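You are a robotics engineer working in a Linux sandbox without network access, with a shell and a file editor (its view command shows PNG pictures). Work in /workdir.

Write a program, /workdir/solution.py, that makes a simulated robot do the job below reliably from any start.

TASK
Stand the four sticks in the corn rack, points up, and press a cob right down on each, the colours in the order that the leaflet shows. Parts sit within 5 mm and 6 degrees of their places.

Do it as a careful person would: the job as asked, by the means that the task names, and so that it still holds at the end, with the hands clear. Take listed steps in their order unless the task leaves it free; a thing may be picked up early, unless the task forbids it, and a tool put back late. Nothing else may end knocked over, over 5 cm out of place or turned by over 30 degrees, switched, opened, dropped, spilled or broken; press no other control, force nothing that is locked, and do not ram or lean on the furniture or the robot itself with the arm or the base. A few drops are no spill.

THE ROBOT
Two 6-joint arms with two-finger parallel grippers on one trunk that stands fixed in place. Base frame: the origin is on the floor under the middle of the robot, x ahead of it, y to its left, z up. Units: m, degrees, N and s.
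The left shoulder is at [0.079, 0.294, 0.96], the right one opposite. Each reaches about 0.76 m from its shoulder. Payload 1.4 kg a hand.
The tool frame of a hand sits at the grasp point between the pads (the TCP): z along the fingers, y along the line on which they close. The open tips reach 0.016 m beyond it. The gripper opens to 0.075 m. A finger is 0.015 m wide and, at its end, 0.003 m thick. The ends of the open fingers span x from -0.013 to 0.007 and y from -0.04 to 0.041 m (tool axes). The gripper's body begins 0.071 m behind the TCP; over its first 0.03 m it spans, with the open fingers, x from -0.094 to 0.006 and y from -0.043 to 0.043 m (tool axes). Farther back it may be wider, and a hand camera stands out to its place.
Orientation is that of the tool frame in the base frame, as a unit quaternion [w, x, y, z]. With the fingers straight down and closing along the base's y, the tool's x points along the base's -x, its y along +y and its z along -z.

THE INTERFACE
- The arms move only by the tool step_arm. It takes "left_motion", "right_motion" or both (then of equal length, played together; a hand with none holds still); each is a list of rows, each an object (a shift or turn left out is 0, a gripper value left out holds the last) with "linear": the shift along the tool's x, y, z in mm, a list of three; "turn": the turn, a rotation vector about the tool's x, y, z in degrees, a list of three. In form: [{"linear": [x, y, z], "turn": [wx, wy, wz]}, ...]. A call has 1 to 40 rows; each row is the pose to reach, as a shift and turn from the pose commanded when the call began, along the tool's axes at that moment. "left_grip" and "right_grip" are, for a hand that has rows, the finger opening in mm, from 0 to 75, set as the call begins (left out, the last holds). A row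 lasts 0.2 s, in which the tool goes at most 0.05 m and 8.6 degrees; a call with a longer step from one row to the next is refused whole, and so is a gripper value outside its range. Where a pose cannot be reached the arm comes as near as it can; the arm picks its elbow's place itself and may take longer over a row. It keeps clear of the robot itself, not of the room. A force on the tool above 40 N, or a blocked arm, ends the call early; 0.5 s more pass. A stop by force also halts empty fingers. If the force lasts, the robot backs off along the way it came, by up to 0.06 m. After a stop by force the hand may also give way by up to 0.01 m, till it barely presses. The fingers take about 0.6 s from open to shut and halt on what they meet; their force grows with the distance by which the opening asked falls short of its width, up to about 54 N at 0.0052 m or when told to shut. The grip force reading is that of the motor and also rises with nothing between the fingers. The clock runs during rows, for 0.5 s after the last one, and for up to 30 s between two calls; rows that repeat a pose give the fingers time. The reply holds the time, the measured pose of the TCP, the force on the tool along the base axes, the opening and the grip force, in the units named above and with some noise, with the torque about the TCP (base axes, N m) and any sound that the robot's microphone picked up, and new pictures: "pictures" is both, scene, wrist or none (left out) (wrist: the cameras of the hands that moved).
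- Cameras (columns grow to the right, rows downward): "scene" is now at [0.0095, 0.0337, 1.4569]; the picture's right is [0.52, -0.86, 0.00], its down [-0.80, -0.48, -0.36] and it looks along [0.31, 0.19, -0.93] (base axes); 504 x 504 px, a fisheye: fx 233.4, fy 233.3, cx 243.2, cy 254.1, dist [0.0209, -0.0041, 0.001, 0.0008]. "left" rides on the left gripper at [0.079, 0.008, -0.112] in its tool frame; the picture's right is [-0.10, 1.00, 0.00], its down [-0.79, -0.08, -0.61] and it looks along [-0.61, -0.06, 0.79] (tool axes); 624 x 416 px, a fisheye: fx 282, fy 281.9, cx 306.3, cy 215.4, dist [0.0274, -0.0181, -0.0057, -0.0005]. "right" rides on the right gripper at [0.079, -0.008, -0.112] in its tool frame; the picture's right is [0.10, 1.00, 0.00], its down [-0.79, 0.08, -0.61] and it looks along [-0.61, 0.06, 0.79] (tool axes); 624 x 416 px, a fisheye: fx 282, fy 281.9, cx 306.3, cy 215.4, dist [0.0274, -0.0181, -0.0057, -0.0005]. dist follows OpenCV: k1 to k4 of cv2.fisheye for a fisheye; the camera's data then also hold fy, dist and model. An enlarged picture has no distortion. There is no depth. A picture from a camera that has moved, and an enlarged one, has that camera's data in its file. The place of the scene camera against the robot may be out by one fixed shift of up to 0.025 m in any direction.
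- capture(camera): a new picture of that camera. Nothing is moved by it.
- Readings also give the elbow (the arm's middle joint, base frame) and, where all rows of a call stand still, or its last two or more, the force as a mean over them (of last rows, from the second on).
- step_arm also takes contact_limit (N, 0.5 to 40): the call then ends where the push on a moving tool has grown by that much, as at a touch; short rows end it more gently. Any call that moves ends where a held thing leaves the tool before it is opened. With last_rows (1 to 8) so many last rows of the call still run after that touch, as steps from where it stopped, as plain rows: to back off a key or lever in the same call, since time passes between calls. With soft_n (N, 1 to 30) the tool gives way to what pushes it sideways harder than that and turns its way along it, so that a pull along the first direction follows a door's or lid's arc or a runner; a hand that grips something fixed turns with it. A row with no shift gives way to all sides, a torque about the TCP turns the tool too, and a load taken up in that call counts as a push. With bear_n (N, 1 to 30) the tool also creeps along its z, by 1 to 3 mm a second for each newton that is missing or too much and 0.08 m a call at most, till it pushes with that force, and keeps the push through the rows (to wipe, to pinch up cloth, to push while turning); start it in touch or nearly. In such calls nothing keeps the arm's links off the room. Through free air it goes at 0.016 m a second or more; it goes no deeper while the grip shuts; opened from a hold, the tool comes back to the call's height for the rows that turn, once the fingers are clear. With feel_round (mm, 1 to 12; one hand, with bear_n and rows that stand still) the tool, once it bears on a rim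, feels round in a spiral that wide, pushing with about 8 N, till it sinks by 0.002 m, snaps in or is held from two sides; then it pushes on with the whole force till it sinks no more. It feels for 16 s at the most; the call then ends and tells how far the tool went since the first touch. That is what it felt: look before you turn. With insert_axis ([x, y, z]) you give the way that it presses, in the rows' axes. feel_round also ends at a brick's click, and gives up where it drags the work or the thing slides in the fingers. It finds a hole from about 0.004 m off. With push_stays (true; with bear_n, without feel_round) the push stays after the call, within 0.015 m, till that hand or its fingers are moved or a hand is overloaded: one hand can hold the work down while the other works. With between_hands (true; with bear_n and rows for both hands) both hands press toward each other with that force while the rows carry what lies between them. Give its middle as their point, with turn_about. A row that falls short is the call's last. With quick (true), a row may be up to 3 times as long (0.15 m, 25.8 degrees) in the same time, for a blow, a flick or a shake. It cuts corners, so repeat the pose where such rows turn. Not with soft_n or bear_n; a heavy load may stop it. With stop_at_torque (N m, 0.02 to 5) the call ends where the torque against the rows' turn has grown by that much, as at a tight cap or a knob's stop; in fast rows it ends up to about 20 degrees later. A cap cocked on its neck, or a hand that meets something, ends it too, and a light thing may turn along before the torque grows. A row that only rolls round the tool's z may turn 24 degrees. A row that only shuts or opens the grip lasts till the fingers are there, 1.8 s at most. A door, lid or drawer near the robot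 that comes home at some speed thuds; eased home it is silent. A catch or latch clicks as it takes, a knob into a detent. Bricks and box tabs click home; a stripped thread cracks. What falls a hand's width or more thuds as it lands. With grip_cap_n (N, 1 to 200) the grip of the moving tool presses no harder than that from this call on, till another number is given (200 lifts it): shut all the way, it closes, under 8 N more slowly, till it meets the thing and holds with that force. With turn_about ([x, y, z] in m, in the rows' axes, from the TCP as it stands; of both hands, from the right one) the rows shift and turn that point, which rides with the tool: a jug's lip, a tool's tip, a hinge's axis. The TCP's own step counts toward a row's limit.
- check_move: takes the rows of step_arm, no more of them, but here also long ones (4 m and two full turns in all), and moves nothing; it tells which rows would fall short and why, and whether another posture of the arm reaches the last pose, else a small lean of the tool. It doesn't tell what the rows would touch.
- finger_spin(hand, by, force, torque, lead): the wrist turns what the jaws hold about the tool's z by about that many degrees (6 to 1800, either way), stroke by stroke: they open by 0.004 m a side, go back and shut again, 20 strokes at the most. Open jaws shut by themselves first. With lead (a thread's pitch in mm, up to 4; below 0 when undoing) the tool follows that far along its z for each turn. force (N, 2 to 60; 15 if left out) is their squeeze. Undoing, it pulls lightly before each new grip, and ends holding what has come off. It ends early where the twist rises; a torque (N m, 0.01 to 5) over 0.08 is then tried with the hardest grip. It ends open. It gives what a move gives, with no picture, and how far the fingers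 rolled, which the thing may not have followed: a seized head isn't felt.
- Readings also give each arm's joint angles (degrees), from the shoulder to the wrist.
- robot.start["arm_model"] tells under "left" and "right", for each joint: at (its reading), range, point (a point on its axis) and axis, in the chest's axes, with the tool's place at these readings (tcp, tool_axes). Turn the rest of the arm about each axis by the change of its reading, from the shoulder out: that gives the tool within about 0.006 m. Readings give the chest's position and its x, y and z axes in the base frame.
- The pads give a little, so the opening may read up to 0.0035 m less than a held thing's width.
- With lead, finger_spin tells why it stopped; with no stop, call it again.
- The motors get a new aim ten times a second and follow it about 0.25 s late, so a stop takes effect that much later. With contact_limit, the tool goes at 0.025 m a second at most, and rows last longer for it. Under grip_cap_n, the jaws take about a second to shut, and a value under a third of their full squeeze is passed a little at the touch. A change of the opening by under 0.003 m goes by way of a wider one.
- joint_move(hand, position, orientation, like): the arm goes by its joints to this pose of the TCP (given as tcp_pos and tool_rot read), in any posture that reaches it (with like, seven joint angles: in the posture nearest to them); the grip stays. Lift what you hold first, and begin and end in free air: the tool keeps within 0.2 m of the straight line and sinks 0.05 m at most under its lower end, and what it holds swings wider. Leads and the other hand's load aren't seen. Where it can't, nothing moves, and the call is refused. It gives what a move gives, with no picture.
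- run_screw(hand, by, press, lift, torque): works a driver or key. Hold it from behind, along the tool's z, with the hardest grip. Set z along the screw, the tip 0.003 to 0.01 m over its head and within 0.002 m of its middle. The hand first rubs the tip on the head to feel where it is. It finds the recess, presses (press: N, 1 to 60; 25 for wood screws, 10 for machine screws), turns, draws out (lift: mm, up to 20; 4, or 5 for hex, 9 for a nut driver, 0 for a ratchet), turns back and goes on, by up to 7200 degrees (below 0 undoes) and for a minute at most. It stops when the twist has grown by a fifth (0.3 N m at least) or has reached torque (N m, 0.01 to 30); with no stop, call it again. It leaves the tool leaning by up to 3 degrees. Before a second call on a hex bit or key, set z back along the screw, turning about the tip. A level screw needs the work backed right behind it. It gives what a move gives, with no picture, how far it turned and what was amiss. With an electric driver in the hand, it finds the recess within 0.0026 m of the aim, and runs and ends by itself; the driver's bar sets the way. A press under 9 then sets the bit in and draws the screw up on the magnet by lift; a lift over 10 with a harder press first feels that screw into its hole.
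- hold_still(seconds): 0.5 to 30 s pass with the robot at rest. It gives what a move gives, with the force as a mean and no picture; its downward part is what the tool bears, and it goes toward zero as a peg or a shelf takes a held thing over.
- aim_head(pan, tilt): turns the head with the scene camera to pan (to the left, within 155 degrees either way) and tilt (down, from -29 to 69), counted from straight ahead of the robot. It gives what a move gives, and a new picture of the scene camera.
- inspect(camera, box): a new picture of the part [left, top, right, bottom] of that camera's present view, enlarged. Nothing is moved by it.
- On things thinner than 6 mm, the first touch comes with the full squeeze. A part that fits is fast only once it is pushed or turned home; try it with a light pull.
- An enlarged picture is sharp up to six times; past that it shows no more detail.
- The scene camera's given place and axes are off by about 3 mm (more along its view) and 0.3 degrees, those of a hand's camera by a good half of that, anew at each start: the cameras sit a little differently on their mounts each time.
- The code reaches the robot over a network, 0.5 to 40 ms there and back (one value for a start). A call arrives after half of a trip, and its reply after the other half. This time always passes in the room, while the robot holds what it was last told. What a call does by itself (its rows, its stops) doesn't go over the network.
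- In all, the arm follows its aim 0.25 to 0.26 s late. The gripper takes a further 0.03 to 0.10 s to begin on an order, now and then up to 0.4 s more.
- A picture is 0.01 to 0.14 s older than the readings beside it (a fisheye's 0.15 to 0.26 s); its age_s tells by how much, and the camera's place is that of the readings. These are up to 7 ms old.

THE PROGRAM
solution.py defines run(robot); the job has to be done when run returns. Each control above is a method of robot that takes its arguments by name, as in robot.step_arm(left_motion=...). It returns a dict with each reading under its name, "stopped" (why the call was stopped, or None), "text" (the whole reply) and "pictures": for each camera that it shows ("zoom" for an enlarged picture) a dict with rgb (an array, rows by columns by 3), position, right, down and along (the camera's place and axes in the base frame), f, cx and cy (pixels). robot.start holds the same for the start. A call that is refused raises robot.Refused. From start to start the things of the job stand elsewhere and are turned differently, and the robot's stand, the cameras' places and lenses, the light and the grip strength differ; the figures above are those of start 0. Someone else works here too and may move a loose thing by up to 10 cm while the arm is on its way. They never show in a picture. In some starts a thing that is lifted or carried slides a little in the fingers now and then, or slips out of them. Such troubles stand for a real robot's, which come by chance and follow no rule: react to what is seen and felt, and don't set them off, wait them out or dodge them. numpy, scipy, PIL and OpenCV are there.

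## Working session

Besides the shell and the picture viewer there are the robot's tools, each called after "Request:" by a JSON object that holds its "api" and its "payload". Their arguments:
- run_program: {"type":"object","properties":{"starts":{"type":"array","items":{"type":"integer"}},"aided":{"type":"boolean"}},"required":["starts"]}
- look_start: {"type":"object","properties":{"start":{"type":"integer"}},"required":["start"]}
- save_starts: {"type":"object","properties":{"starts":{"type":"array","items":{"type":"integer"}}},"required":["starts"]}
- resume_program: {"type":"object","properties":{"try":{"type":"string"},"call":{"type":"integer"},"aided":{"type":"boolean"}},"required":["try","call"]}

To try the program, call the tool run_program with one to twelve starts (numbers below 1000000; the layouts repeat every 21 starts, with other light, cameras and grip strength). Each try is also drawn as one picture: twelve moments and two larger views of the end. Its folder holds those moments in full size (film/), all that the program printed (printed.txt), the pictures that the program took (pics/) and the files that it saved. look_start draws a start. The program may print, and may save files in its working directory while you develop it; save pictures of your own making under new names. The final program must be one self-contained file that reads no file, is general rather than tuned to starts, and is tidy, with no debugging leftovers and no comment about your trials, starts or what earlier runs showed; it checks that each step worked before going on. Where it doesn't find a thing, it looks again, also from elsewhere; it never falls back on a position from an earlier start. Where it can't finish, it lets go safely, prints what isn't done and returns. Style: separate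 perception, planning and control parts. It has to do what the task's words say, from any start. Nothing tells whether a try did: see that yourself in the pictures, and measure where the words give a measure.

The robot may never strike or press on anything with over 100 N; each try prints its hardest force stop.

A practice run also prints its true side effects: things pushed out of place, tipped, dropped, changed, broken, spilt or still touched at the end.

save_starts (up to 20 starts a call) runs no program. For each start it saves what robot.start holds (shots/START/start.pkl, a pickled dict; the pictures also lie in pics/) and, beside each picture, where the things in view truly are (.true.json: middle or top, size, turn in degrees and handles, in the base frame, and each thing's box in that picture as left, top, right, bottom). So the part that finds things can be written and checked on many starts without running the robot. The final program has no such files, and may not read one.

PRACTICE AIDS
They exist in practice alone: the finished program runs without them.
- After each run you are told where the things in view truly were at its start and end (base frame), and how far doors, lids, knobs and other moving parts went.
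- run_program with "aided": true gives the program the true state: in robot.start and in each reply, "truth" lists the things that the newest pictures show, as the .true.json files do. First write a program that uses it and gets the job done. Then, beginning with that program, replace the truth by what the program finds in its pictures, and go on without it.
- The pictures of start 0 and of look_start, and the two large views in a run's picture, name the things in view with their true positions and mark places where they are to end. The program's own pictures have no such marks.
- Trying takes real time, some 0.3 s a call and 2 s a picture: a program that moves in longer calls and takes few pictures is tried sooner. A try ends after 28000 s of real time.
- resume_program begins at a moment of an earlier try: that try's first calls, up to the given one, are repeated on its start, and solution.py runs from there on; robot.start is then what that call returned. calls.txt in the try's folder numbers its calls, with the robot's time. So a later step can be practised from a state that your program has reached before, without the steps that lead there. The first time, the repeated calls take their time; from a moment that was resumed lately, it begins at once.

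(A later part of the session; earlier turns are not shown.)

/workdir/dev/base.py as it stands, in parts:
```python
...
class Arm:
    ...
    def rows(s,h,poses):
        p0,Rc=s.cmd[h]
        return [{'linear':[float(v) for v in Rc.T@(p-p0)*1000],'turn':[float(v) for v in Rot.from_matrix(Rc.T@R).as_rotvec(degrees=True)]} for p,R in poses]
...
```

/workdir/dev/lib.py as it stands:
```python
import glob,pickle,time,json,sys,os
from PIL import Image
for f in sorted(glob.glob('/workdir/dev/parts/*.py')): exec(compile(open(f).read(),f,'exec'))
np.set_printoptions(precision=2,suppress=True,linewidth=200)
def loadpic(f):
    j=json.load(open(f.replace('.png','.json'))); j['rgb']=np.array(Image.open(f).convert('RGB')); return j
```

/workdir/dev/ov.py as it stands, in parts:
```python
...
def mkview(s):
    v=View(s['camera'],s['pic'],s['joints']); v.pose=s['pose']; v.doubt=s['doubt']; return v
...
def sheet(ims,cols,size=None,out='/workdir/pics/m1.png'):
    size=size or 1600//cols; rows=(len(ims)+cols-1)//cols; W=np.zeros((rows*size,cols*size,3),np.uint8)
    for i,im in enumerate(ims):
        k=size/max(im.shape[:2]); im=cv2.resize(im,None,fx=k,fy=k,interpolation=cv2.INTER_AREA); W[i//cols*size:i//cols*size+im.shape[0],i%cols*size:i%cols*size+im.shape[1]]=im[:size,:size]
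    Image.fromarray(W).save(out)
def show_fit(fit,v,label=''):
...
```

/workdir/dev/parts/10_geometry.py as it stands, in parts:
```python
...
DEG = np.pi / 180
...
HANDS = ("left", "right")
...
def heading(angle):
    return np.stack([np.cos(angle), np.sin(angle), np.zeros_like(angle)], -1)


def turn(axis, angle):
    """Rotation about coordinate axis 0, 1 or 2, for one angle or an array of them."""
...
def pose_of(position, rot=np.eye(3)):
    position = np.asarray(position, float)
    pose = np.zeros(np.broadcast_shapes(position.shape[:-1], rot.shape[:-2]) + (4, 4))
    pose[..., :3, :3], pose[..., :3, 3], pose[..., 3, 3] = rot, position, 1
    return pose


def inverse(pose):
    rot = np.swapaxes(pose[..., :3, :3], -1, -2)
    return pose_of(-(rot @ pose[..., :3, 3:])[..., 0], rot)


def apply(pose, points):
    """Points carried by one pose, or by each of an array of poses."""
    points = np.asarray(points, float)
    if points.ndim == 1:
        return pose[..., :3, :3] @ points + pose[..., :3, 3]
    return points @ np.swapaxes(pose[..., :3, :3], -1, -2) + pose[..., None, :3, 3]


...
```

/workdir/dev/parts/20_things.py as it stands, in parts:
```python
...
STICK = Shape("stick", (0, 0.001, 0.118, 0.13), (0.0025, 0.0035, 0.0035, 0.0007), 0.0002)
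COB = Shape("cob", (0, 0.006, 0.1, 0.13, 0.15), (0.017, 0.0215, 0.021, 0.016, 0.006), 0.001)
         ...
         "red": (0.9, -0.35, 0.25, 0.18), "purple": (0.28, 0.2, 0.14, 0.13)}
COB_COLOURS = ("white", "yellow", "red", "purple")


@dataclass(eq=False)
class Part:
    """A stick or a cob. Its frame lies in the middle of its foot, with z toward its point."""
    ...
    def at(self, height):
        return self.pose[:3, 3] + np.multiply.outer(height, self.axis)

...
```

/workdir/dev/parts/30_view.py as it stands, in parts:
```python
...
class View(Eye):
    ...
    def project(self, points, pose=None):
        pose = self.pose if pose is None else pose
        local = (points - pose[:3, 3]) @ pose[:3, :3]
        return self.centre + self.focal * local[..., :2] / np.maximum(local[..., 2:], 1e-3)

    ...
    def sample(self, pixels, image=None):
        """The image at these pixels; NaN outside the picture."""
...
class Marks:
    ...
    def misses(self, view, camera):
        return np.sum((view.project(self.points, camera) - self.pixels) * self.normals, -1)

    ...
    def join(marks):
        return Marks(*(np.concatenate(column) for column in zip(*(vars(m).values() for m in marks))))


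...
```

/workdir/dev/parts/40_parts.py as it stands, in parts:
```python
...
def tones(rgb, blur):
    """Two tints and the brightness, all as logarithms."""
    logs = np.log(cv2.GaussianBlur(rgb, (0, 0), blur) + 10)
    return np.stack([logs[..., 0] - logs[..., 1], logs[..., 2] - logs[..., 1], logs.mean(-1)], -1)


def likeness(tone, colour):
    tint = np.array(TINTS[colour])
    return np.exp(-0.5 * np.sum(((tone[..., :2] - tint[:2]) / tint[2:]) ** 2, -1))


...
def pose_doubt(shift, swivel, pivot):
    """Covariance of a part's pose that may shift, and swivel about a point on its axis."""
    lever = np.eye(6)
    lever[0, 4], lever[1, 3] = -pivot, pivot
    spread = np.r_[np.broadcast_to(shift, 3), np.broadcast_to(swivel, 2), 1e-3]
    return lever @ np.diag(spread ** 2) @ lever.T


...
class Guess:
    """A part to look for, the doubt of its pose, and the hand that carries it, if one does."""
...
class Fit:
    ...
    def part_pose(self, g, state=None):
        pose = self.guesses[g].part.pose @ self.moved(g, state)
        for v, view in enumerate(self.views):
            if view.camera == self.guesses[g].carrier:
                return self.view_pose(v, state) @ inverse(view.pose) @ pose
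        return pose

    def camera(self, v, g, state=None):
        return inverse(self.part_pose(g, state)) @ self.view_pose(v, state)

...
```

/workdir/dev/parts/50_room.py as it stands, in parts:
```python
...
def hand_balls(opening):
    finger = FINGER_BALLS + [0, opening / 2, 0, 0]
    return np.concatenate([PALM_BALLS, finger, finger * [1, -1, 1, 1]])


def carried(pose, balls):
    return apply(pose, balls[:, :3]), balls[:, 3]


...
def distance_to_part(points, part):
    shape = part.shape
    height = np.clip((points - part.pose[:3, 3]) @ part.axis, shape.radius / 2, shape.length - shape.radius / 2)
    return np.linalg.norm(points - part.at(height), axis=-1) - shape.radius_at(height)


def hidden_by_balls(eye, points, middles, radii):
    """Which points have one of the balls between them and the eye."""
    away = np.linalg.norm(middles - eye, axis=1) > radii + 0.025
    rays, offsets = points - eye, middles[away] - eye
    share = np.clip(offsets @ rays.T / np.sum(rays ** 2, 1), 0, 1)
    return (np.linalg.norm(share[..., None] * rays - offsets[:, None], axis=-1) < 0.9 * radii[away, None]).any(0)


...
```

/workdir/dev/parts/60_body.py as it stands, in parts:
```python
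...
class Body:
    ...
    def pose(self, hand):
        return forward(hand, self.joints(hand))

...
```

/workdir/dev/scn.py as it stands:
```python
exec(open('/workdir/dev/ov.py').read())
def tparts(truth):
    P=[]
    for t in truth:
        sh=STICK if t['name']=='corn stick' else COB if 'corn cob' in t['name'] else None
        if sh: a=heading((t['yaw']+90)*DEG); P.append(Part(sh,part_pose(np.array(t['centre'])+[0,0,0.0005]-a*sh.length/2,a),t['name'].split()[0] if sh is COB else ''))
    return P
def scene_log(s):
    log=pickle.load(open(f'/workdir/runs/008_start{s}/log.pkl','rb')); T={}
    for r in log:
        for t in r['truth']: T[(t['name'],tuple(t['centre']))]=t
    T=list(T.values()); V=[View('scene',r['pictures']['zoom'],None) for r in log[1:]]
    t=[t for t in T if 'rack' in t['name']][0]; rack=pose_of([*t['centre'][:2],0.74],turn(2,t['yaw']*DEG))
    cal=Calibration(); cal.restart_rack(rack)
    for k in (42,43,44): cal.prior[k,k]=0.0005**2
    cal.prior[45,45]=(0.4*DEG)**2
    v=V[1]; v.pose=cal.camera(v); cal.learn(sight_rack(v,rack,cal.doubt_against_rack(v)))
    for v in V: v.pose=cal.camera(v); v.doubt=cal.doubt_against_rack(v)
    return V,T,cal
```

```bash
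cd /workdir/dev; cat > parts/45_table.py <<'E'
# ======================================================================================
# Perception: what lies on the table, and the leaflet
# ======================================================================================

def flattened(view, image, frame, count, step):
    """The image as it falls on a frame's xy plane, in a square of count pixels around its origin."""
    corners = np.array([[0, 0], [count, 0], [count, count], [0, count]], np.float32)
    pixels = view.project(apply(frame, np.c_[(corners - count / 2) * step, np.zeros(4)]))
    mapping = cv2.getPerspectiveTransform(corners, pixels.astype(np.float32))
    return cv2.warpPerspective(image.astype(np.float32), mapping, (count, count), flags=cv2.WARP_INVERSE_MAP | 1)


def spot_parts(view, shape, colour, around, radius):
    """Parts of one kind that seem to lie near a point and at its height; they may be the wrong way round."""
    step = min(shape.radius / 2.5, 0.003)
    count = int((2 * radius + shape.length) / step)
    length, width, aside = (int(round(size / step)) for size in (0.46 * shape.length, 1.4 * shape.radius, 2 * shape.radius))
    like = likeness(tones(view.raw, max(0.5 * step * view.focal / np.linalg.norm(around - view.eye), 0.7)), colour)
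    found = []
    for angle in np.arange(0, 180, 3 if shape is STICK else 6) * DEG:
        frame = pose_of(around, turn(2, angle))
        half = cv2.blur(flattened(view, like, frame, count, step), (length, width))
        half = half - np.maximum(np.roll(half, aside, 0), np.roll(half, -aside, 0))
        ends = np.roll(half, length // 2, 1), np.roll(half, -length // 2, 1)
        score = 0.6 * np.minimum(*ends) + 0.4 * np.maximum(*ends)
        for row, column in np.argwhere((score > 0.17) & (score == cv2.dilate(score, np.ones((aside, length))))):
            found.append((score[row, column], apply(frame, np.array([column - count / 2, row - count / 2, 0]) * step), angle))
    parts = []
    for score, middle, angle in sorted(found, key=lambda item: -item[0]):
        if np.linalg.norm(middle - around) < radius and all(distance_to_part(middle, part) > shape.radius for part in parts):
            parts.append(Part(shape, part_pose(middle - shape.length / 2 * heading(angle), heading(angle)), colour))
            parts[-1].score = score
    return parts


def reversed_part(part):
    return replace(part, pose=part_pose(part.at(part.shape.length), -part.axis))
E
cat > t_spot.py <<'E'
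exec(open('/workdir/dev/scn.py').read())
for s in (0,1,2,3,5,9,10,18,20):
    V,T,cal=scene_log(s); P=tparts(T)
    for vi,around,rad in ((0,[0.62,0,0],0.55),(3,[0.5,-0.17,0],0.3),(2,[0.5,0.17,0],0.3)):
        t=time.time(); out=[]
        for sh,col,z in [(STICK,'wood',0.758)]+[(COB,c,0.765) for c in COB_COLOURS]:
            for p in spot_parts(V[vi],sh,col,np.array(around)+z*Z,rad):
                d=min([np.linalg.norm(q.middle-p.middle) for q in P if q.shape is sh and (sh is STICK or q.colour==col)] or [9])
                out.append('%s%.2f%s'%(col[:2],p.score,'/%.0f'%(d*1000) if d<0.02 else '!!'))
        print(s,vi,'%.1fs'%(time.time()-t),*out)
E
python3 t_spot.py
```

```text
0 0 2.5s wo0.55/6 wo0.52/4 wo0.51/5 wo0.50/3 wo0.42!! wo0.34!! wo0.31!! wo0.30!! wo0.20!! wo0.19!! wo0.18!! wo0.18!! wh0.56/17 wh0.37!! wh0.26!! wh0.19!! ye0.86/3 ye0.18!! ye0.17!! re0.87/2 re0.19!! re0.17!! pu0.87/6 pu0.19!!
0 3 1.1s wo0.62/5 wo0.61/8 wo0.55/2 wo0.39/5 wo0.30!! wo0.19!! wo0.17!! wh0.73/8
0 2 1.1s wo0.29!! wo0.22!! wo0.19!! wh0.59/9 wh0.40!! wh0.18!! wh0.18!! ye0.91/4 ye0.18!! re0.89/2 re0.17!! pu0.89/6
1 0 2.4s wo0.64/5 wo0.61/7 wo0.58/6 wo0.54/6 wo0.44!! wo0.29!! wo0.28!! wo0.27!! wo0.27!! wo0.26!! wo0.25!! wo0.24!! wo0.24!! wo0.22!! wo0.21!! wo0.21!! wo0.20!! wo0.20!! wo0.19!! wo0.19!! wo0.18!! wo0.18!! wo0.18!! wo0.18!! wo0.17!! wh0.42/16 wh0.42!! wh0.40!! wh0.31!! wh0.29!! wh0.29!! wh0.25!! wh0.21!! wh0.21!! wh0.20!! wh0.19!! wh0.19!! ye0.84/2 ye0.18!! re0.81/6 re0.19!! re0.17!! pu0.79/4
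1 3 1.2s wo0.67/5 wo0.67/6 wo0.63/7 wo0.46/6 wo0.19!! wo0.18!! wo0.18!! wo0.18!! wh0.42!! wh0.37!! wh0.31!! wh0.18!! wh0.17!!
1 2 1.2s wo0.28!! wo0.25!! wo0.23!! wo0.21!! wo0.20!! wo0.19!! wo0.17!! wh0.44!! wh0.44/13 wh0.32!! wh0.30!! wh0.27!! wh0.27!! wh0.26!! wh0.19!! wh0.17!! ye0.85/2 ye0.17!! re0.84/4 re0.20!! re0.18!! re0.17!! pu0.82/2
2 0 2.6s wo0.49!! wo0.49!! wo0.48/5 wo0.36/7 wo0.30!! wo0.29/11 wo0.26!! wo0.25/8 wo0.21!! wo0.21!! wo0.19!! wh0.63/6 wh0.26!! wh0.20!! wh0.20!! wh0.18!! ye0.87/1 ye0.18!! re0.81/4 pu0.83/3
2 3 1.2s wo0.41/8 wo0.37/8 wo0.34/7 wo0.34/7 wo0.23!! wo0.20!!
2 2 1.3s wo0.36!! wo0.28!! wo0.23!! wo0.20!! wh0.65/9 wh0.26!! wh0.22!! wh0.20!! ye0.91/2 ye0.19!! ye0.17!! re0.83/1 pu0.84/3
3 0 2.9s wo0.57/6 wo0.41!! wo0.37!! wo0.36/2 wo0.36!! wo0.30!! wo0.27/6 wo0.23/3 wo0.18!! wo0.17!! wh0.50/18 wh0.39!! wh0.19!! wh0.19!! wh0.18!! ye0.82/5 re0.81/5 re0.19!! pu0.85/5
3 3 1.3s wo0.43/2 wo0.40/7 wo0.34/5 wo0.33/5 wo0.31!! wo0.18!! wh0.67/16 wh0.24!!
3 2 1.2s wo0.38!! wo0.28!! wo0.19!! wh0.54/12 wh0.40!! wh0.21!! wh0.20!! ye0.87/5 re0.84/6 pu0.87/6
5 0 2.8s wo0.57/5 wo0.56/3 wo0.54/5 wo0.51/4 wo0.41!! wo0.30!! wo0.30!! wo0.28!! wo0.28!! wo0.25!! wo0.24!! wo0.23!! wo0.23!! wo0.21!! wo0.21!! wo0.21!! wo0.20!! wo0.17!! wh0.51/10 wh0.33!! wh0.30!! wh0.19!! wh0.18!! ye0.83/4 ye0.19!! ye0.17!! re0.86/2 re0.18!! pu0.86/4 pu0.17!!
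5 3 1.2s wo0.60/3 wo0.55/5 wo0.51/4 wo0.26/7 wo0.22!! wh0.29!! wh0.26!! wh0.23!! wh0.22!! wh0.22!! wh0.19!!
5 2 1.2s wo0.51/3 wo0.29!! wo0.28!! wo0.25/5 wo0.22!! wo0.22!! wo0.19!! wh0.54/2 wh0.33!! wh0.21!! wh0.19!! wh0.19!! wh0.19!! wh0.17!! ye0.89/4 ye0.20!! ye0.19!! re0.89/1 re0.19!! pu0.88/3 pu0.17!!
9 0 2.7s wo0.45/6 wo0.44!! wo0.43!! wo0.35/10 wo0.33!! wo0.31/8 wo0.29!! wo0.27!! wo0.25/5 wo0.20!! wo0.18!! wo0.17!! wh0.61/8 wh0.32!! wh0.18!! ye0.88/4 re0.79/1 re0.19!! pu0.82/4
9 3 1.3s wo0.46/8 wo0.39/8 wo0.34/5 wo0.33/8 wo0.26!! wo0.25!! wo0.23!! wh0.65/8 wh0.27!! ye0.91/5 ye0.17!! re0.58/9
9 2 1.1s wo0.27!! wo0.22!! wo0.18!! wh0.33!! wh0.25!! wh0.21!! ye0.91/4 ye0.17!! re0.81/2 pu0.84/5
10 0 2.7s wo0.65/5 wo0.61/4 wo0.59/5 wo0.53/6 wo0.40!! wo0.39!! wo0.35!! wo0.29!! wo0.28!! wo0.26!! wo0.24!! wo0.24!! wo0.24!! wo0.23!! wo0.22!! wo0.22!! wo0.21!! wo0.20!! wo0.20!! wo0.19!! wo0.18!! wo0.17!! wo0.17!! wh0.59/8 wh0.46!! wh0.29!! wh0.21!! wh0.21!! wh0.21!! wh0.21!! wh0.19!! ye0.86/4 re0.88/6 re0.20!! pu0.90/7 pu0.19!!
10 3 1.2s wo0.73/5 wo0.67/3 wo0.66/2 wo0.50!! wo0.46/5 wo0.26!! wo0.22!! wo0.21!! wo0.21!! wo0.19!! wo0.19!! wo0.19!! wo0.19!! wo0.19!! wo0.19!! wh0.61/8 wh0.34!! wh0.27!! wh0.25!! ye0.89/6 ye0.17!!
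10 2 1.2s wo0.24!! wo0.22!! wo0.20!! wh0.64/9 wh0.48!! wh0.27!! wh0.22!! wh0.17!! ye0.89/5 ye0.20!! re0.90/4 re0.17!! pu0.92/4 pu0.19!!
18 0 2.7s wo0.61/3 wo0.60/2 wo0.59/2 wo0.54/6 wo0.41!! wo0.30!! wo0.28!! wo0.26!! wo0.26!! wo0.23!! wo0.20!! wo0.19!! wo0.19!! wo0.18!! wo0.18!! wo0.17!! wo0.17!! wh0.62/7 wh0.34!! wh0.26!! wh0.22!! wh0.22!! wh0.20!! ye0.84/6 ye0.18!! re0.84/7 re0.19!! pu0.85/8 pu0.19!!
18 3 1.1s wo0.73/3 wo0.69/3 wo0.68/2 wo0.45/3 wo0.21!! wo0.18!! wo0.18!! wh0.66/5
18 2 1.2s wo0.36!! wo0.31!! wo0.24!! wo0.18!! wo0.17!! wh0.64/6 wh0.36!! wh0.19!! wh0.18!! wh0.17!! ye0.87/5 ye0.18!! re0.86/7 re0.20!! pu0.87/7
20 0 2.5s wo0.61/7 wo0.59/3 wo0.56/7 wo0.50/4 wo0.43!! wo0.28!! wo0.27!! wo0.27!! wo0.26!! wo0.25!! wo0.24!! wo0.23!! wo0.23!! wo0.21!! wh0.48!! wh0.45/10 wh0.21!! wh0.21!! wh0.19!! ye0.85/7 ye0.17!! re0.87/8 re0.19!! pu0.89/8 pu0.17!! pu0.17!!
20 3 1.2s wo0.61/2 wo0.60/3 wo0.57/5 wo0.30/3 wo0.20!! wo0.18!! wo0.18!! wh0.73!! wh0.23!!
20 2 1.1s wo0.57/7 wo0.29!! wo0.25!! wo0.22!! wh0.50!! wh0.49/13 wh0.20!! wh0.18!! wh0.17!! ye0.88/5 ye0.18!! re0.90/5 pu0.90/8 pu0.21!! pu0.20!!
```

```bash
cd /workdir/dev; cat > t_v.py <<'E'
exec(open('/workdir/dev/scn.py').read())
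ims=[]
for s in (1,20,9):
    V,T,cal=scene_log(s); v=V[2]; im=tones(v.raw,2.0)
    ims+=[v.raw.astype(np.uint8),np.repeat((255*likeness(im,'white'))[...,None],3,2).astype(np.uint8),np.clip((im-[0,-0.6,3.8])*[500,400,170],0,255).astype(np.uint8)]
    t=[t for t in T if 'tray' in t['name']][0]; R=pose_of([*t['centre'][:2],0.744],turn(2,t['yaw']*DEG))
    print([np.nanmedian(v.sample(v.project(apply(R,np.array([[x,y,0] for y in np.linspace(-0.05,0.05,9)]))),im),0) for x in (-0.15,-0.077,0,0.077,0.15)])
    print([(p.colour,np.nanmedian(v.sample(v.project(p.at(np.linspace(0.01,0.13,30))),im),0)) for p in tparts(T) if p.colour=='white'])
sheet(ims,3,400)
E
python3 t_v.py
```

```text
[array([0.14, 0.01, 4.58], dtype=float32), array([ 0.14, -0.14,  4.52], dtype=float32), array([ 0.15, -0.16,  4.54], dtype=float32), array([ 0.22, -0.27,  4.58], dtype=float32), array([ 0.16, -0.19,  4.55], dtype=float32)]
[('white', array([ 0.16, -0.33,  4.91], dtype=float32))]Traceback (most recent call last):
  File "/workdir/dev/t_v.py", line 6, in <module>
    t=[t for t in T if 'tray' in t['name']][0]; R=pose_of([*t['centre'][:2],0.744],turn(2,t['yaw']*DEG))
      ~~~~~~~~~~~~~~~~~~~~~~~~~~~~~~~~~~~~~^^^
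IndexError: list index out of range
```

View /workdir/pics/m1.png

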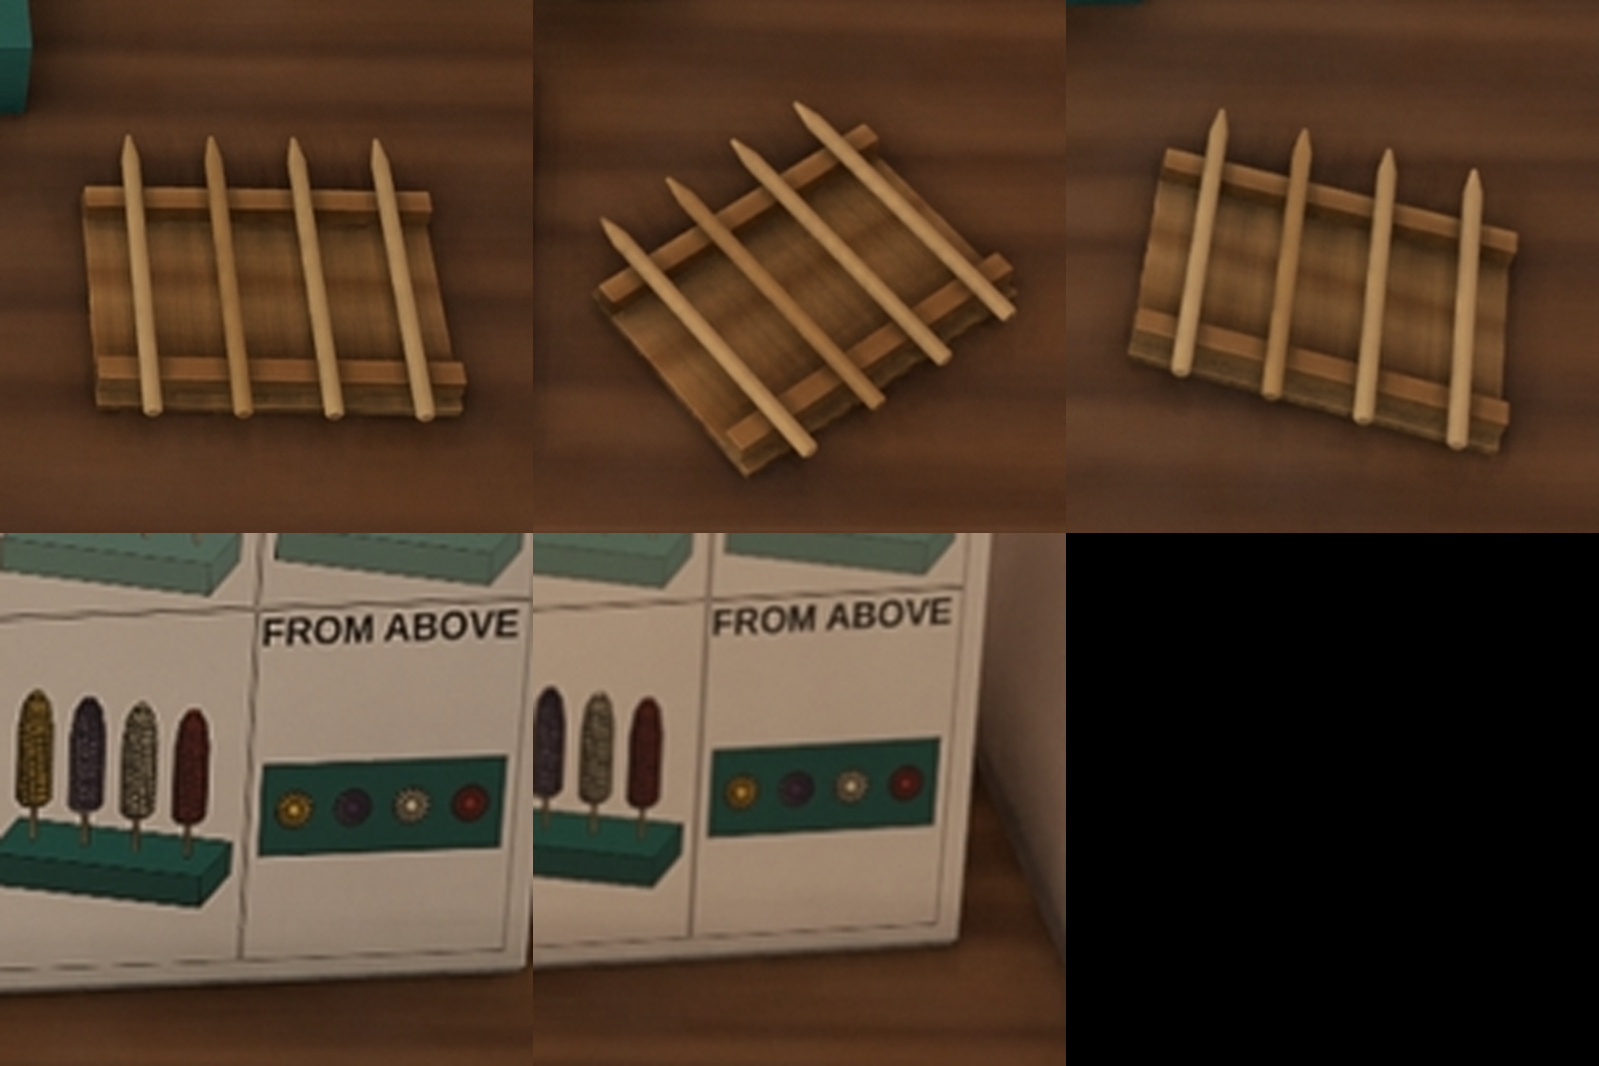

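```bash
cd /workdir/dev; python3 - <<'E'
import re
p='parts/45_table.py'; s=open(p).read()
a=s.index('def spot_parts'); b=s.index('def reversed_part')
s=s[:a]+'''def bar_scores(flat, colour, length, radius):
    """How well each pixel of a picture of tones serves as the middle of a bar that runs along the rows."""
    half = cv2.blur(flat, (int(0.46 * length), max(int(0.6 * radius), 1)))
    like = likeness(half, colour)
    score = 1.0
    for side in (-1, 1):
        inside, outside = (np.roll(half, side * round(share * radius), 0) for share in (0.45, 1.6))
        contrast = np.sum(((inside - outside) / TONE_STEP) ** 2, -1)
        score = score * np.sqrt(np.roll(like, side * round(0.45 * radius), 0)) * contrast / (contrast + 2)
        if colour in PALE_COLOURS:
            score = score * np.clip((inside - outside)[..., 2] / 0.3, 0, 1)
    return np.sqrt(np.roll(score, int(0.23 * length), 1) * np.roll(score, -int(0.23 * length), 1))


def spot_parts(view, shape, colour, around, radius):
    """Parts of one kind that seem to lie near a point and at its height; they may be the wrong way round."""
    step = min(shape.radius / 2.4, 0.0035)
    count = int((2 * radius + shape.length) / step)
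    image = tones(view.raw, max(0.4 * step * view.focal / np.linalg.norm(around - view.eye), 0.6))
    window = np.ones((int(2 * shape.radius / step), int(shape.length / 2 / step)))
    found = []
    for angle in np.arange(0, 180, 4 if shape is STICK else 6) * DEG:
        frame = pose_of(around, turn(2, angle))
        score = bar_scores(flattened(view, image, frame, count, step), colour, shape.length / step, shape.radius / step)
        for row, column in np.argwhere((score > 0.1) & (score == cv2.dilate(score, window))):
            middle = apply(frame, np.array([column - count / 2, row - count / 2, 0]) * step)
            found.append((score[row, column], middle, angle))
    parts = []
    for score, middle, angle in sorted(found, key=lambda item: -item[0]):
        if np.linalg.norm(middle - around) < radius and all(distance_to_part(middle, part) > shape.radius for part in parts):
            parts.append(Part(shape, part_pose(middle - shape.length / 2 * heading(angle), heading(angle)), colour))
            parts[-1].score = score
    return parts


'''+s[b:]
open(p,'w').write(s)
p='parts/20_things.py'; s=open(p).read()
s=s.replace('''COB_COLOURS = ("white", "yellow", "red", "purple")
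''','''COB_COLOURS = ("white", "yellow", "red", "purple")
PALE_COLOURS = ("wood", "white")      # brighter than anything they lie on
''')
open(p,'w').write(s)
E
python3 t_spot.py
```

```text
0 0 15.1s wo0.71/5 wo0.69/9 wo0.68/4 wo0.49/5 wo0.28!! wh0.36/7 wh0.23!! wh0.20!! wh0.17!! wh0.14!! wh0.13!! wh0.13!! wh0.12!! wh0.12!! ye0.95/2 re0.90/2 re0.10!! pu0.78/4
0 3 5.4s wo0.74/2 wo0.71/9 wo0.69/3 wo0.37/2 wh0.52!! wh0.51!! wh0.17!! wh0.14!!
0 2 5.3s wh0.35/7 wh0.23!! wh0.16!! wh0.13!! wh0.11!! ye0.96/3 re0.90/3 re0.10!! pu0.79/5
1 0 13.9s wo0.72/10 wo0.71/3 wo0.68/7 wo0.58/5 wh0.47!! wh0.45!! wh0.42/10 wh0.35!! wh0.26!! wh0.25!! wh0.25!! wh0.22!! wh0.19!! wh0.17!! wh0.14!! wh0.13!! wh0.12!! wh0.12!! wh0.11!! wh0.10!! ye0.94/8 ye0.12!! re0.81/7 pu0.65/2
1 3 5.1s wo0.74/7 wo0.72/3 wo0.72/10 wo0.42/4 wo0.30!! wo0.28!! wo0.12!! wh0.50!! wh0.46!! wh0.41!!
1 2 5.4s wh0.42/9 wh0.35!! wh0.34!! wh0.33!! wh0.29!! wh0.25!! wh0.24!! wh0.24!! wh0.22!! wh0.17!! wh0.10!! ye0.93/8 re0.83/8 pu0.67/2
2 0 13.5s wo0.61/10 wo0.56/4 wo0.56/8 wo0.49/6 wh0.25/10 wh0.21!! wh0.17!! wh0.12!! wh0.12!! ye0.92/4 re0.79/4 pu0.75/4
2 3 4.7s wo0.63/9 wo0.62/2 wo0.61/2 wo0.36/12 wh0.17!! wh0.12!! wh0.11!!
2 2 4.7s wh0.24/9 wh0.19!! wh0.19!! wh0.14!! wh0.13!! wh0.12!! wh0.12!! ye0.93/5 re0.79/5 pu0.76/4
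3 0 12.1s wo0.70/4 wo0.64/16 wo0.60/15 wo0.59/12 wo0.28!! wo0.10!! wh0.29/7 wh0.22!! wh0.21!! wh0.15!! wh0.14!! wh0.12!! wh0.12!! wh0.12!! wh0.11!! wh0.11!! ye0.87/5 re0.84/5 pu0.78/5
3 3 4.6s wo0.68/7 wo0.65/12 wo0.62/10 wo0.56/5 wo0.14!! wh0.49/13 wh0.15!!
3 2 4.8s wh0.29/9 wh0.21!! wh0.15!! wh0.15!! wh0.10!! ye0.90/3 re0.82/3 pu0.79/3
5 0 14.8s wo0.78/4 wo0.76/2 wo0.75/3 wo0.59/5 wo0.13!! wh0.39/9 wh0.39!! wh0.33!! wh0.25!! wh0.22!! wh0.19!! wh0.17!! wh0.17!! wh0.15!! wh0.14!! wh0.10!! ye0.95/5 re0.90/3 re0.10!! pu0.75/3
5 3 6.1s wo0.73/3 wo0.71/4 wo0.67/3 wo0.35/4 wh0.40!! wh0.35!! wh0.27!! wh0.22!! wh0.18!! wh0.13!!
5 2 6.4s wo0.69/4 wo0.33/4 wh0.37/12 wh0.25!! wh0.23!! wh0.19!! wh0.18!! wh0.18!! wh0.15!! wh0.12!! ye0.95/9 re0.90/2 pu0.75/2
9 0 16.2s wo0.62/5 wo0.58/9 wo0.57/8 wo0.41/6 wh0.37/6 wh0.18!! wh0.10!! ye0.92/1 re0.79/3 pu0.79/3
9 3 5.7s wo0.66/3 wo0.64/2 wo0.62/4 wo0.33/6 wo0.13!! wh0.39/4 wh0.12!! ye0.94/3 re0.10!!
9 2 5.7s wh0.22!! wh0.18!! ye0.94/1 re0.79/1 pu0.78/1
10 0 15.3s wo0.76/9 wo0.76/9 wo0.73/9 wo0.62/4 wo0.10!! wh0.40!! wh0.39/8 wh0.25!! wh0.25!! wh0.24!! wh0.16!! wh0.16!! wh0.14!! wh0.13!! wh0.11!! wh0.10!! wh0.10!! ye0.95/5 ye0.11!! re0.91/4 re0.12!! pu0.81/1
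10 3 5.1s wo0.79/5 wo0.78/7 wo0.77/7 wo0.45/3 wo0.14!! wh0.39/4 wh0.20!! wh0.14!! wh0.13!! wh0.12!! ye0.94/9
10 2 4.9s wh0.51!! wh0.40!! wh0.26!! wh0.15!! wh0.12!! wh0.10!! ye0.95/10 re0.92/4 re0.12!! pu0.82/2
18 0 13.5s wo0.72/3 wo0.71/2 wo0.65/5 wo0.57/4 wo0.13!! wh0.42/8 wh0.28!! wh0.24!! wh0.22!! wh0.18!! wh0.17!! wh0.15!! wh0.14!! wh0.11!! wh0.10!! ye0.93/5 ye0.10!! re0.88/3 re0.12!! pu0.75/7
18 3 4.8s wo0.79/4 wo0.76/4 wo0.75/5 wo0.40/3 wh0.63!! wh0.46!! wh0.13!!
18 2 5.2s wo0.29!! wh0.42/7 wh0.24!! wh0.16!! wh0.12!! ye0.92/9 re0.88/5 re0.12!! pu0.75/6
20 0 14.2s wo0.77/3 wo0.75/7 wo0.75/3 wo0.50/5 wo0.12!! wh0.37/7 wh0.32!! wh0.24!! wh0.21!! wh0.17!! wh0.16!! wh0.15!! wh0.13!! wh0.13!! wh0.13!! wh0.12!! ye0.94/4 re0.90/8 pu0.79/5
20 3 5.1s wo0.72/2 wo0.71/7 wo0.69/7 wo0.35/7 wh0.67!! wh0.35!! wh0.11!!
20 2 5.1s wo0.75/7 wh0.35/9 wh0.33!! wh0.19!! wh0.14!! wh0.13!! ye0.95/9 re0.91/5 pu0.78/2
```

```bash
cd /workdir/dev; python3 - <<'E'
p='parts/45_table.py'; s=open(p).read()
a=s.index('def bar_scores'); b=s.index('def reversed_part')
s=s[:a]+'''def evidence(view, colour, scale):
    """From 0 to 1 for each pixel: how much it looks like a part of this colour, at so many pixels for a metre.

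    The pale ones need more than their tint: a stick is a bright line, and the white cob has kernels.
    """
    tone = tones(view.raw, max((0.0006 if colour == "wood" else 0.002) * scale, 0.6))
    like = likeness(tone, colour)
    if colour == "wood":
        disc = cv2.getStructuringElement(cv2.MORPH_ELLIPSE, (int(0.006 * scale) * 2 + 1,) * 2)
        return like * np.clip(cv2.morphologyEx(tone[..., 2], cv2.MORPH_TOPHAT, disc) / 0.3, 0, 1)
    if colour == "white":
        fine = tones(view.raw, max(0.0008 * scale, 0.7))[..., 2]
        dy, dx = (slope * 0.001 * scale for slope in np.gradient(fine))
        xx, xy, yy = (cv2.GaussianBlur(product, (0, 0), 0.003 * scale) for product in (dx * dx, dx * dy, dy * dy))
        grain = np.sqrt(np.maximum((xx + yy) / 2 - np.hypot((xx - yy) / 2, xy), 0))
        return like * np.clip(grain / 0.008 - 0.5, 0, 1)
    return like


def spot_parts(view, shape, colour, around, radius):
    """Parts of one kind that seem to lie near a point and at its height; they may be the wrong way round."""
    step = min(shape.radius / 2.5, 0.003)
    count = int((2 * radius + shape.length) / step)
    length, width, aside = (round(size / step) for size in (0.48 * shape.length, 1.3 * shape.radius, 2 * shape.radius))
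    image = evidence(view, colour, view.focal / np.linalg.norm(around - view.eye))
    found = []
    for angle in np.arange(0, 180, 3 if shape is STICK else 6) * DEG:
        frame = pose_of(around, turn(2, angle))
        half = cv2.blur(flattened(view, image, frame, count, step), (length, width))
        half = np.maximum(half - np.maximum(np.roll(half, aside, 0), np.roll(half, -aside, 0)), 0)
        score = np.sqrt(np.roll(half, length // 2, 1) * np.roll(half, -length // 2, 1))
        for row, column in np.argwhere((score > 0.15) & (score == cv2.dilate(score, np.ones((aside, length))))):
            middle = apply(frame, np.array([column - count / 2, row - count / 2, 0]) * step)
            found.append((score[row, column], middle, angle))
    parts = []
    for score, middle, angle in sorted(found, key=lambda item: -item[0]):
        if np.linalg.norm(middle - around) < radius and all(distance_to_part(middle, part) > shape.radius for part in parts):
            parts.append(Part(shape, part_pose(middle - shape.length / 2 * heading(angle), heading(angle)), colour))
            parts[-1].score = score
    return parts


'''+s[b:]
open(p,'w').write(s)
p='parts/20_things.py'; s=open(p).read()
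s=s.replace('''PALE_COLOURS = ("wood", "white")      # brighter than anything they lie on
''','')
open(p,'w').write(s)
E
python3 t_spot.py
```

```text
0 0 3.1s wo0.76/3 wo0.76/2 wo0.74/3 wo0.71/3 wo0.29!! wo0.17!! wh0.36!! wh0.34!! wh0.29!! wh0.15!! ye0.88/8 re0.87/9 pu0.86/12
0 3 1.5s wo0.87/3 wo0.84/4 wo0.82/5 wo0.62/5 wo0.35!! wo0.27!! wh0.87/11
0 2 1.6s wh0.87/3 wh0.38!! wh0.26!! wh0.18!! wh0.18!! wh0.16!! ye0.91/8 re0.89/6 pu0.88/8
1 0 3.3s wo0.80/2 wo0.77/3 wo0.76/3 wo0.71/3 wh0.42!! wh0.34!! wh0.28!! wh0.28!! wh0.28/12 wh0.27!! wh0.26!! wh0.24!! wh0.23!! wh0.23!! wh0.22!! wh0.21!! wh0.19!! wh0.19!! wh0.19!! wh0.18!! wh0.15!! ye0.86/5 re0.83/7 re0.15!! pu0.79/4
1 3 1.5s wo0.85/4 wo0.84/2 wo0.84/3 wo0.65/3 wo0.21!! wo0.19!! wo0.16!! wh0.22!! wh0.21!! wh0.21!! wh0.18!! wh0.17!!
1 2 1.5s wo0.32!! wh0.83/9 wh0.30!! wh0.26!! wh0.24!! wh0.18!! wh0.17!! wh0.16!! wh0.15!! ye0.86/9 re0.86/7 pu0.82/6
2 0 3.0s wo0.84/3 wo0.74/6 wo0.69/6 wo0.66/3 wo0.24!! wo0.18/15 wh0.28/12 wh0.23!! wh0.16!! ye0.89/8 re0.81/7 pu0.83/9
2 3 1.4s wo0.85/4 wo0.81/4 wo0.79/4 wo0.71/3 wo0.33!! wo0.23!! wo0.17!! wo0.15!!
2 2 1.4s wh0.82/9 wh0.27!! wh0.21!! wh0.21!! wh0.16!! ye0.92/7 re0.83/8 pu0.84/6
3 0 3.2s wo0.84/4 wo0.61/5 wo0.56/4 wo0.53/5 wo0.41!! wo0.34!! wo0.25!! wo0.19!! wh0.43!! wh0.32!! wh0.27/19 wh0.17!! ye0.83/11 re0.81/8 pu0.85/11
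3 3 1.5s wo0.76/4 wo0.76/4 wo0.72/4 wo0.64/6 wo0.46!! wo0.36!! wo0.19!! wo0.18!! wo0.17!! wh0.76/13
3 2 1.5s wo0.20!! wo0.20!! wh0.75/11 wh0.40!! wh0.33!! wh0.27!! wh0.17!! wh0.16!! ye0.87/9 re0.83/8 pu0.86/8
5 0 3.1s wo0.81/2 wo0.79/2 wo0.76/6 wo0.76/2 wo0.34!! wo0.31!! wo0.17/18 wo0.16!! wh0.44!! wh0.30!! wh0.29!! wh0.26!! wh0.23!! wh0.22!! wh0.20!! wh0.18!! wh0.18!! wh0.17!! wh0.16!! wh0.16!! wh0.16!! ye0.87/7 re0.87/5 pu0.86/9
5 3 1.5s wo0.85/4 wo0.84/2 wo0.84/2 wo0.56/2 wo0.38!! wh0.18!! wh0.17!! wh0.16!! wh0.16!! wh0.16!!
5 2 1.5s wo0.83/2 wo0.57/2 wo0.19!! wo0.18!! wh0.87/7 wh0.30!! wh0.26!! wh0.21!! wh0.19!! wh0.18!! wh0.15!! ye0.90/6 re0.91/5 pu0.88/9
9 0 3.3s wo0.83/6 wo0.75/7 wo0.70/6 wo0.70/8 wo0.38!! wo0.16!! wh0.32!! wh0.25!! wh0.20!! ye0.88/7 re0.80/8 pu0.82/10
9 3 1.6s wo0.82/5 wo0.79/6 wo0.77/4 wo0.71/4 wo0.38!! wo0.30!! wh0.76/10 wh0.27!! wh0.19!! ye0.91/8 re0.62/11
9 2 1.5s wo0.16!! wh0.33!! wh0.25!! wh0.20!! ye0.91/8 re0.82/9 pu0.83/8
10 0 3.1s wo0.81/2 wo0.75/3 wo0.74/2 wo0.72/2 wo0.32!! wo0.18!! wh0.37!! wh0.34!! wh0.32!! wh0.20!! wh0.19!! wh0.16!! wh0.16!! wh0.16!! ye0.86/9 re0.88/8 pu0.89/8
10 3 1.6s wo0.89/2 wo0.87/4 wo0.87/2 wo0.65/2 wo0.22!! wo0.18!! wo0.15!! wh0.86/3 wh0.34!! wh0.25!! ye0.89/9
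10 2 1.5s wo0.15!! wh0.84/8 wh0.46!! wh0.30!! wh0.17!! wh0.17!! ye0.89/9 re0.90/8 re0.16!! pu0.90/9
18 0 3.4s wo0.81/2 wo0.78/2 wo0.78/2 wo0.73/2 wo0.17!! wo0.15!! wh0.35!! wh0.29!! wh0.27/18 wh0.23!! wh0.22!! wh0.21!! wh0.18!! wh0.16!! wh0.16!! wh0.16!! ye0.85/9 re0.85/9 re0.16!! pu0.84/9
18 3 1.5s wo0.93/2 wo0.91/2 wo0.89/2 wo0.63/2 wo0.26!! wo0.20!! wo0.16!! wh0.88/8 wh0.21!!
18 2 1.5s wo0.50!! wh0.88/8 wh0.35!! wh0.29!! wh0.20!! ye0.87/8 re0.86/9 re0.16!! pu0.86/9
20 0 3.0s wo0.83/5 wo0.80/6 wo0.78/5 wo0.74/2 wo0.31!! wo0.21!! wo0.21!! wo0.17!! wh0.38!! wh0.35/18 wh0.33!! wh0.20!! wh0.20!! wh0.19!! wh0.17!! ye0.86/8 re0.87/6 re0.17!! pu0.88/8
20 3 1.5s wo0.86/3 wo0.84/4 wo0.84/4 wo0.56/3 wo0.24!! wo0.21!! wo0.15!! wh0.68!!
20 2 1.4s wo0.81/3 wo0.20!! wo0.15!! wh0.87/7 wh0.47!! wh0.22!! wh0.20!! wh0.20!! ye0.89/6 re0.90/5 re0.16!! pu0.89/6
```

```bash
cd /workdir/dev; cat > t_prof.py <<'E'
exec(open('/workdir/dev/ov.py').read())
ims=[]
for s in pickle.load(open(f'../runs/015_start7/shots.pkl','rb')):
    if s['tag'] in ('atpick','pressed') or s['camera']=='scene': continue
    v=mkview(s); v.doubt=v.doubt+np.diag(np.r_[np.full(3,0.003),np.full(3,0.3*DEG)]**2); sh=COB
    part=Part(sh,s['part'],s['colour'])
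    balls=[carried(s['tools'][h],hand_balls(s['open'][h])) for h in HANDS]
    fit=Fit([v],[Guess(part,pose_doubt(0.008,4*DEG,0.06))],lambda view,p,P:np.any([hidden_by_balls(view.eye,P,*b) for b in balls],0))
    if (0,0) not in fit.silhouettes: continue
    S=fit.silhouettes[0,0]; m=-S.marks.misses(v,fit.camera(0,0))/S.scale*1000; h=S.marks.points[:,2]*1000
    P=v.pose@inverse(fit.camera(0,0))
    print(s['tag'],s['camera'],(apply(P,sh.length/2*Z)-s['truth']['centre'])*1000,' '.join('%d:%.1f'%(a,np.mean(m[(h>=a)&(h<b)])) for a,b in zip([0,1,7,20,40,60,80,100,115,130,140,149],[1,7,20,40,60,80,100,115,130,140,149,151]) if ((h>=a)&(h<b)).sum()>1))
    ims.append(show_fit(fit,0,s['tag']))
sheet(ims[:6],3)
E
python3 t_prof.py
```

```text
prepick left [-1.75  0.63 -1.88] 0:-0.2 1:0.3 7:-0.0 20:-0.0 40:-0.1 60:0.0 80:0.0 100:-0.1 115:0.1 130:0.4 140:0.0 149:-1.4
lifted left [-1.17  2.23 -1.39] 0:-0.3 1:0.8 7:0.1 20:0.0 40:0.0 60:1.1 80:1.4 100:0.1 115:0.4 130:0.5 140:-0.7 149:-1.9
hover left [-0.21  3.72  5.38] 0:-0.4 1:0.0 7:-0.3 20:-0.1 40:-0.3 60:0.8 80:-0.3 100:-0.6 115:-0.0 130:0.0 140:-0.5 149:0.5
hover right [1.29 0.93 1.99] 0:-1.4 1:-1.7 7:-2.3 20:-2.3 40:-2.3 60:-1.6 80:-2.0 100:-2.2 115:-2.1 130:-2.1 140:-1.3 149:-1.0
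stands left [11.25  3.09 11.72] 0:-1.5 1:-0.3 7:-0.5 20:-1.5 40:-1.3 60:-1.0 80:-0.9 100:0.3 115:0.2 130:-0.9 140:-3.1
stands right [ 1.72 -0.31  2.67] 0:-0.9 1:-0.6 7:-0.7 20:-1.0 40:-1.0 60:-1.2 80:-1.3 100:-1.4 115:-1.3 130:-0.4 140:-0.7 149:-0.7
```

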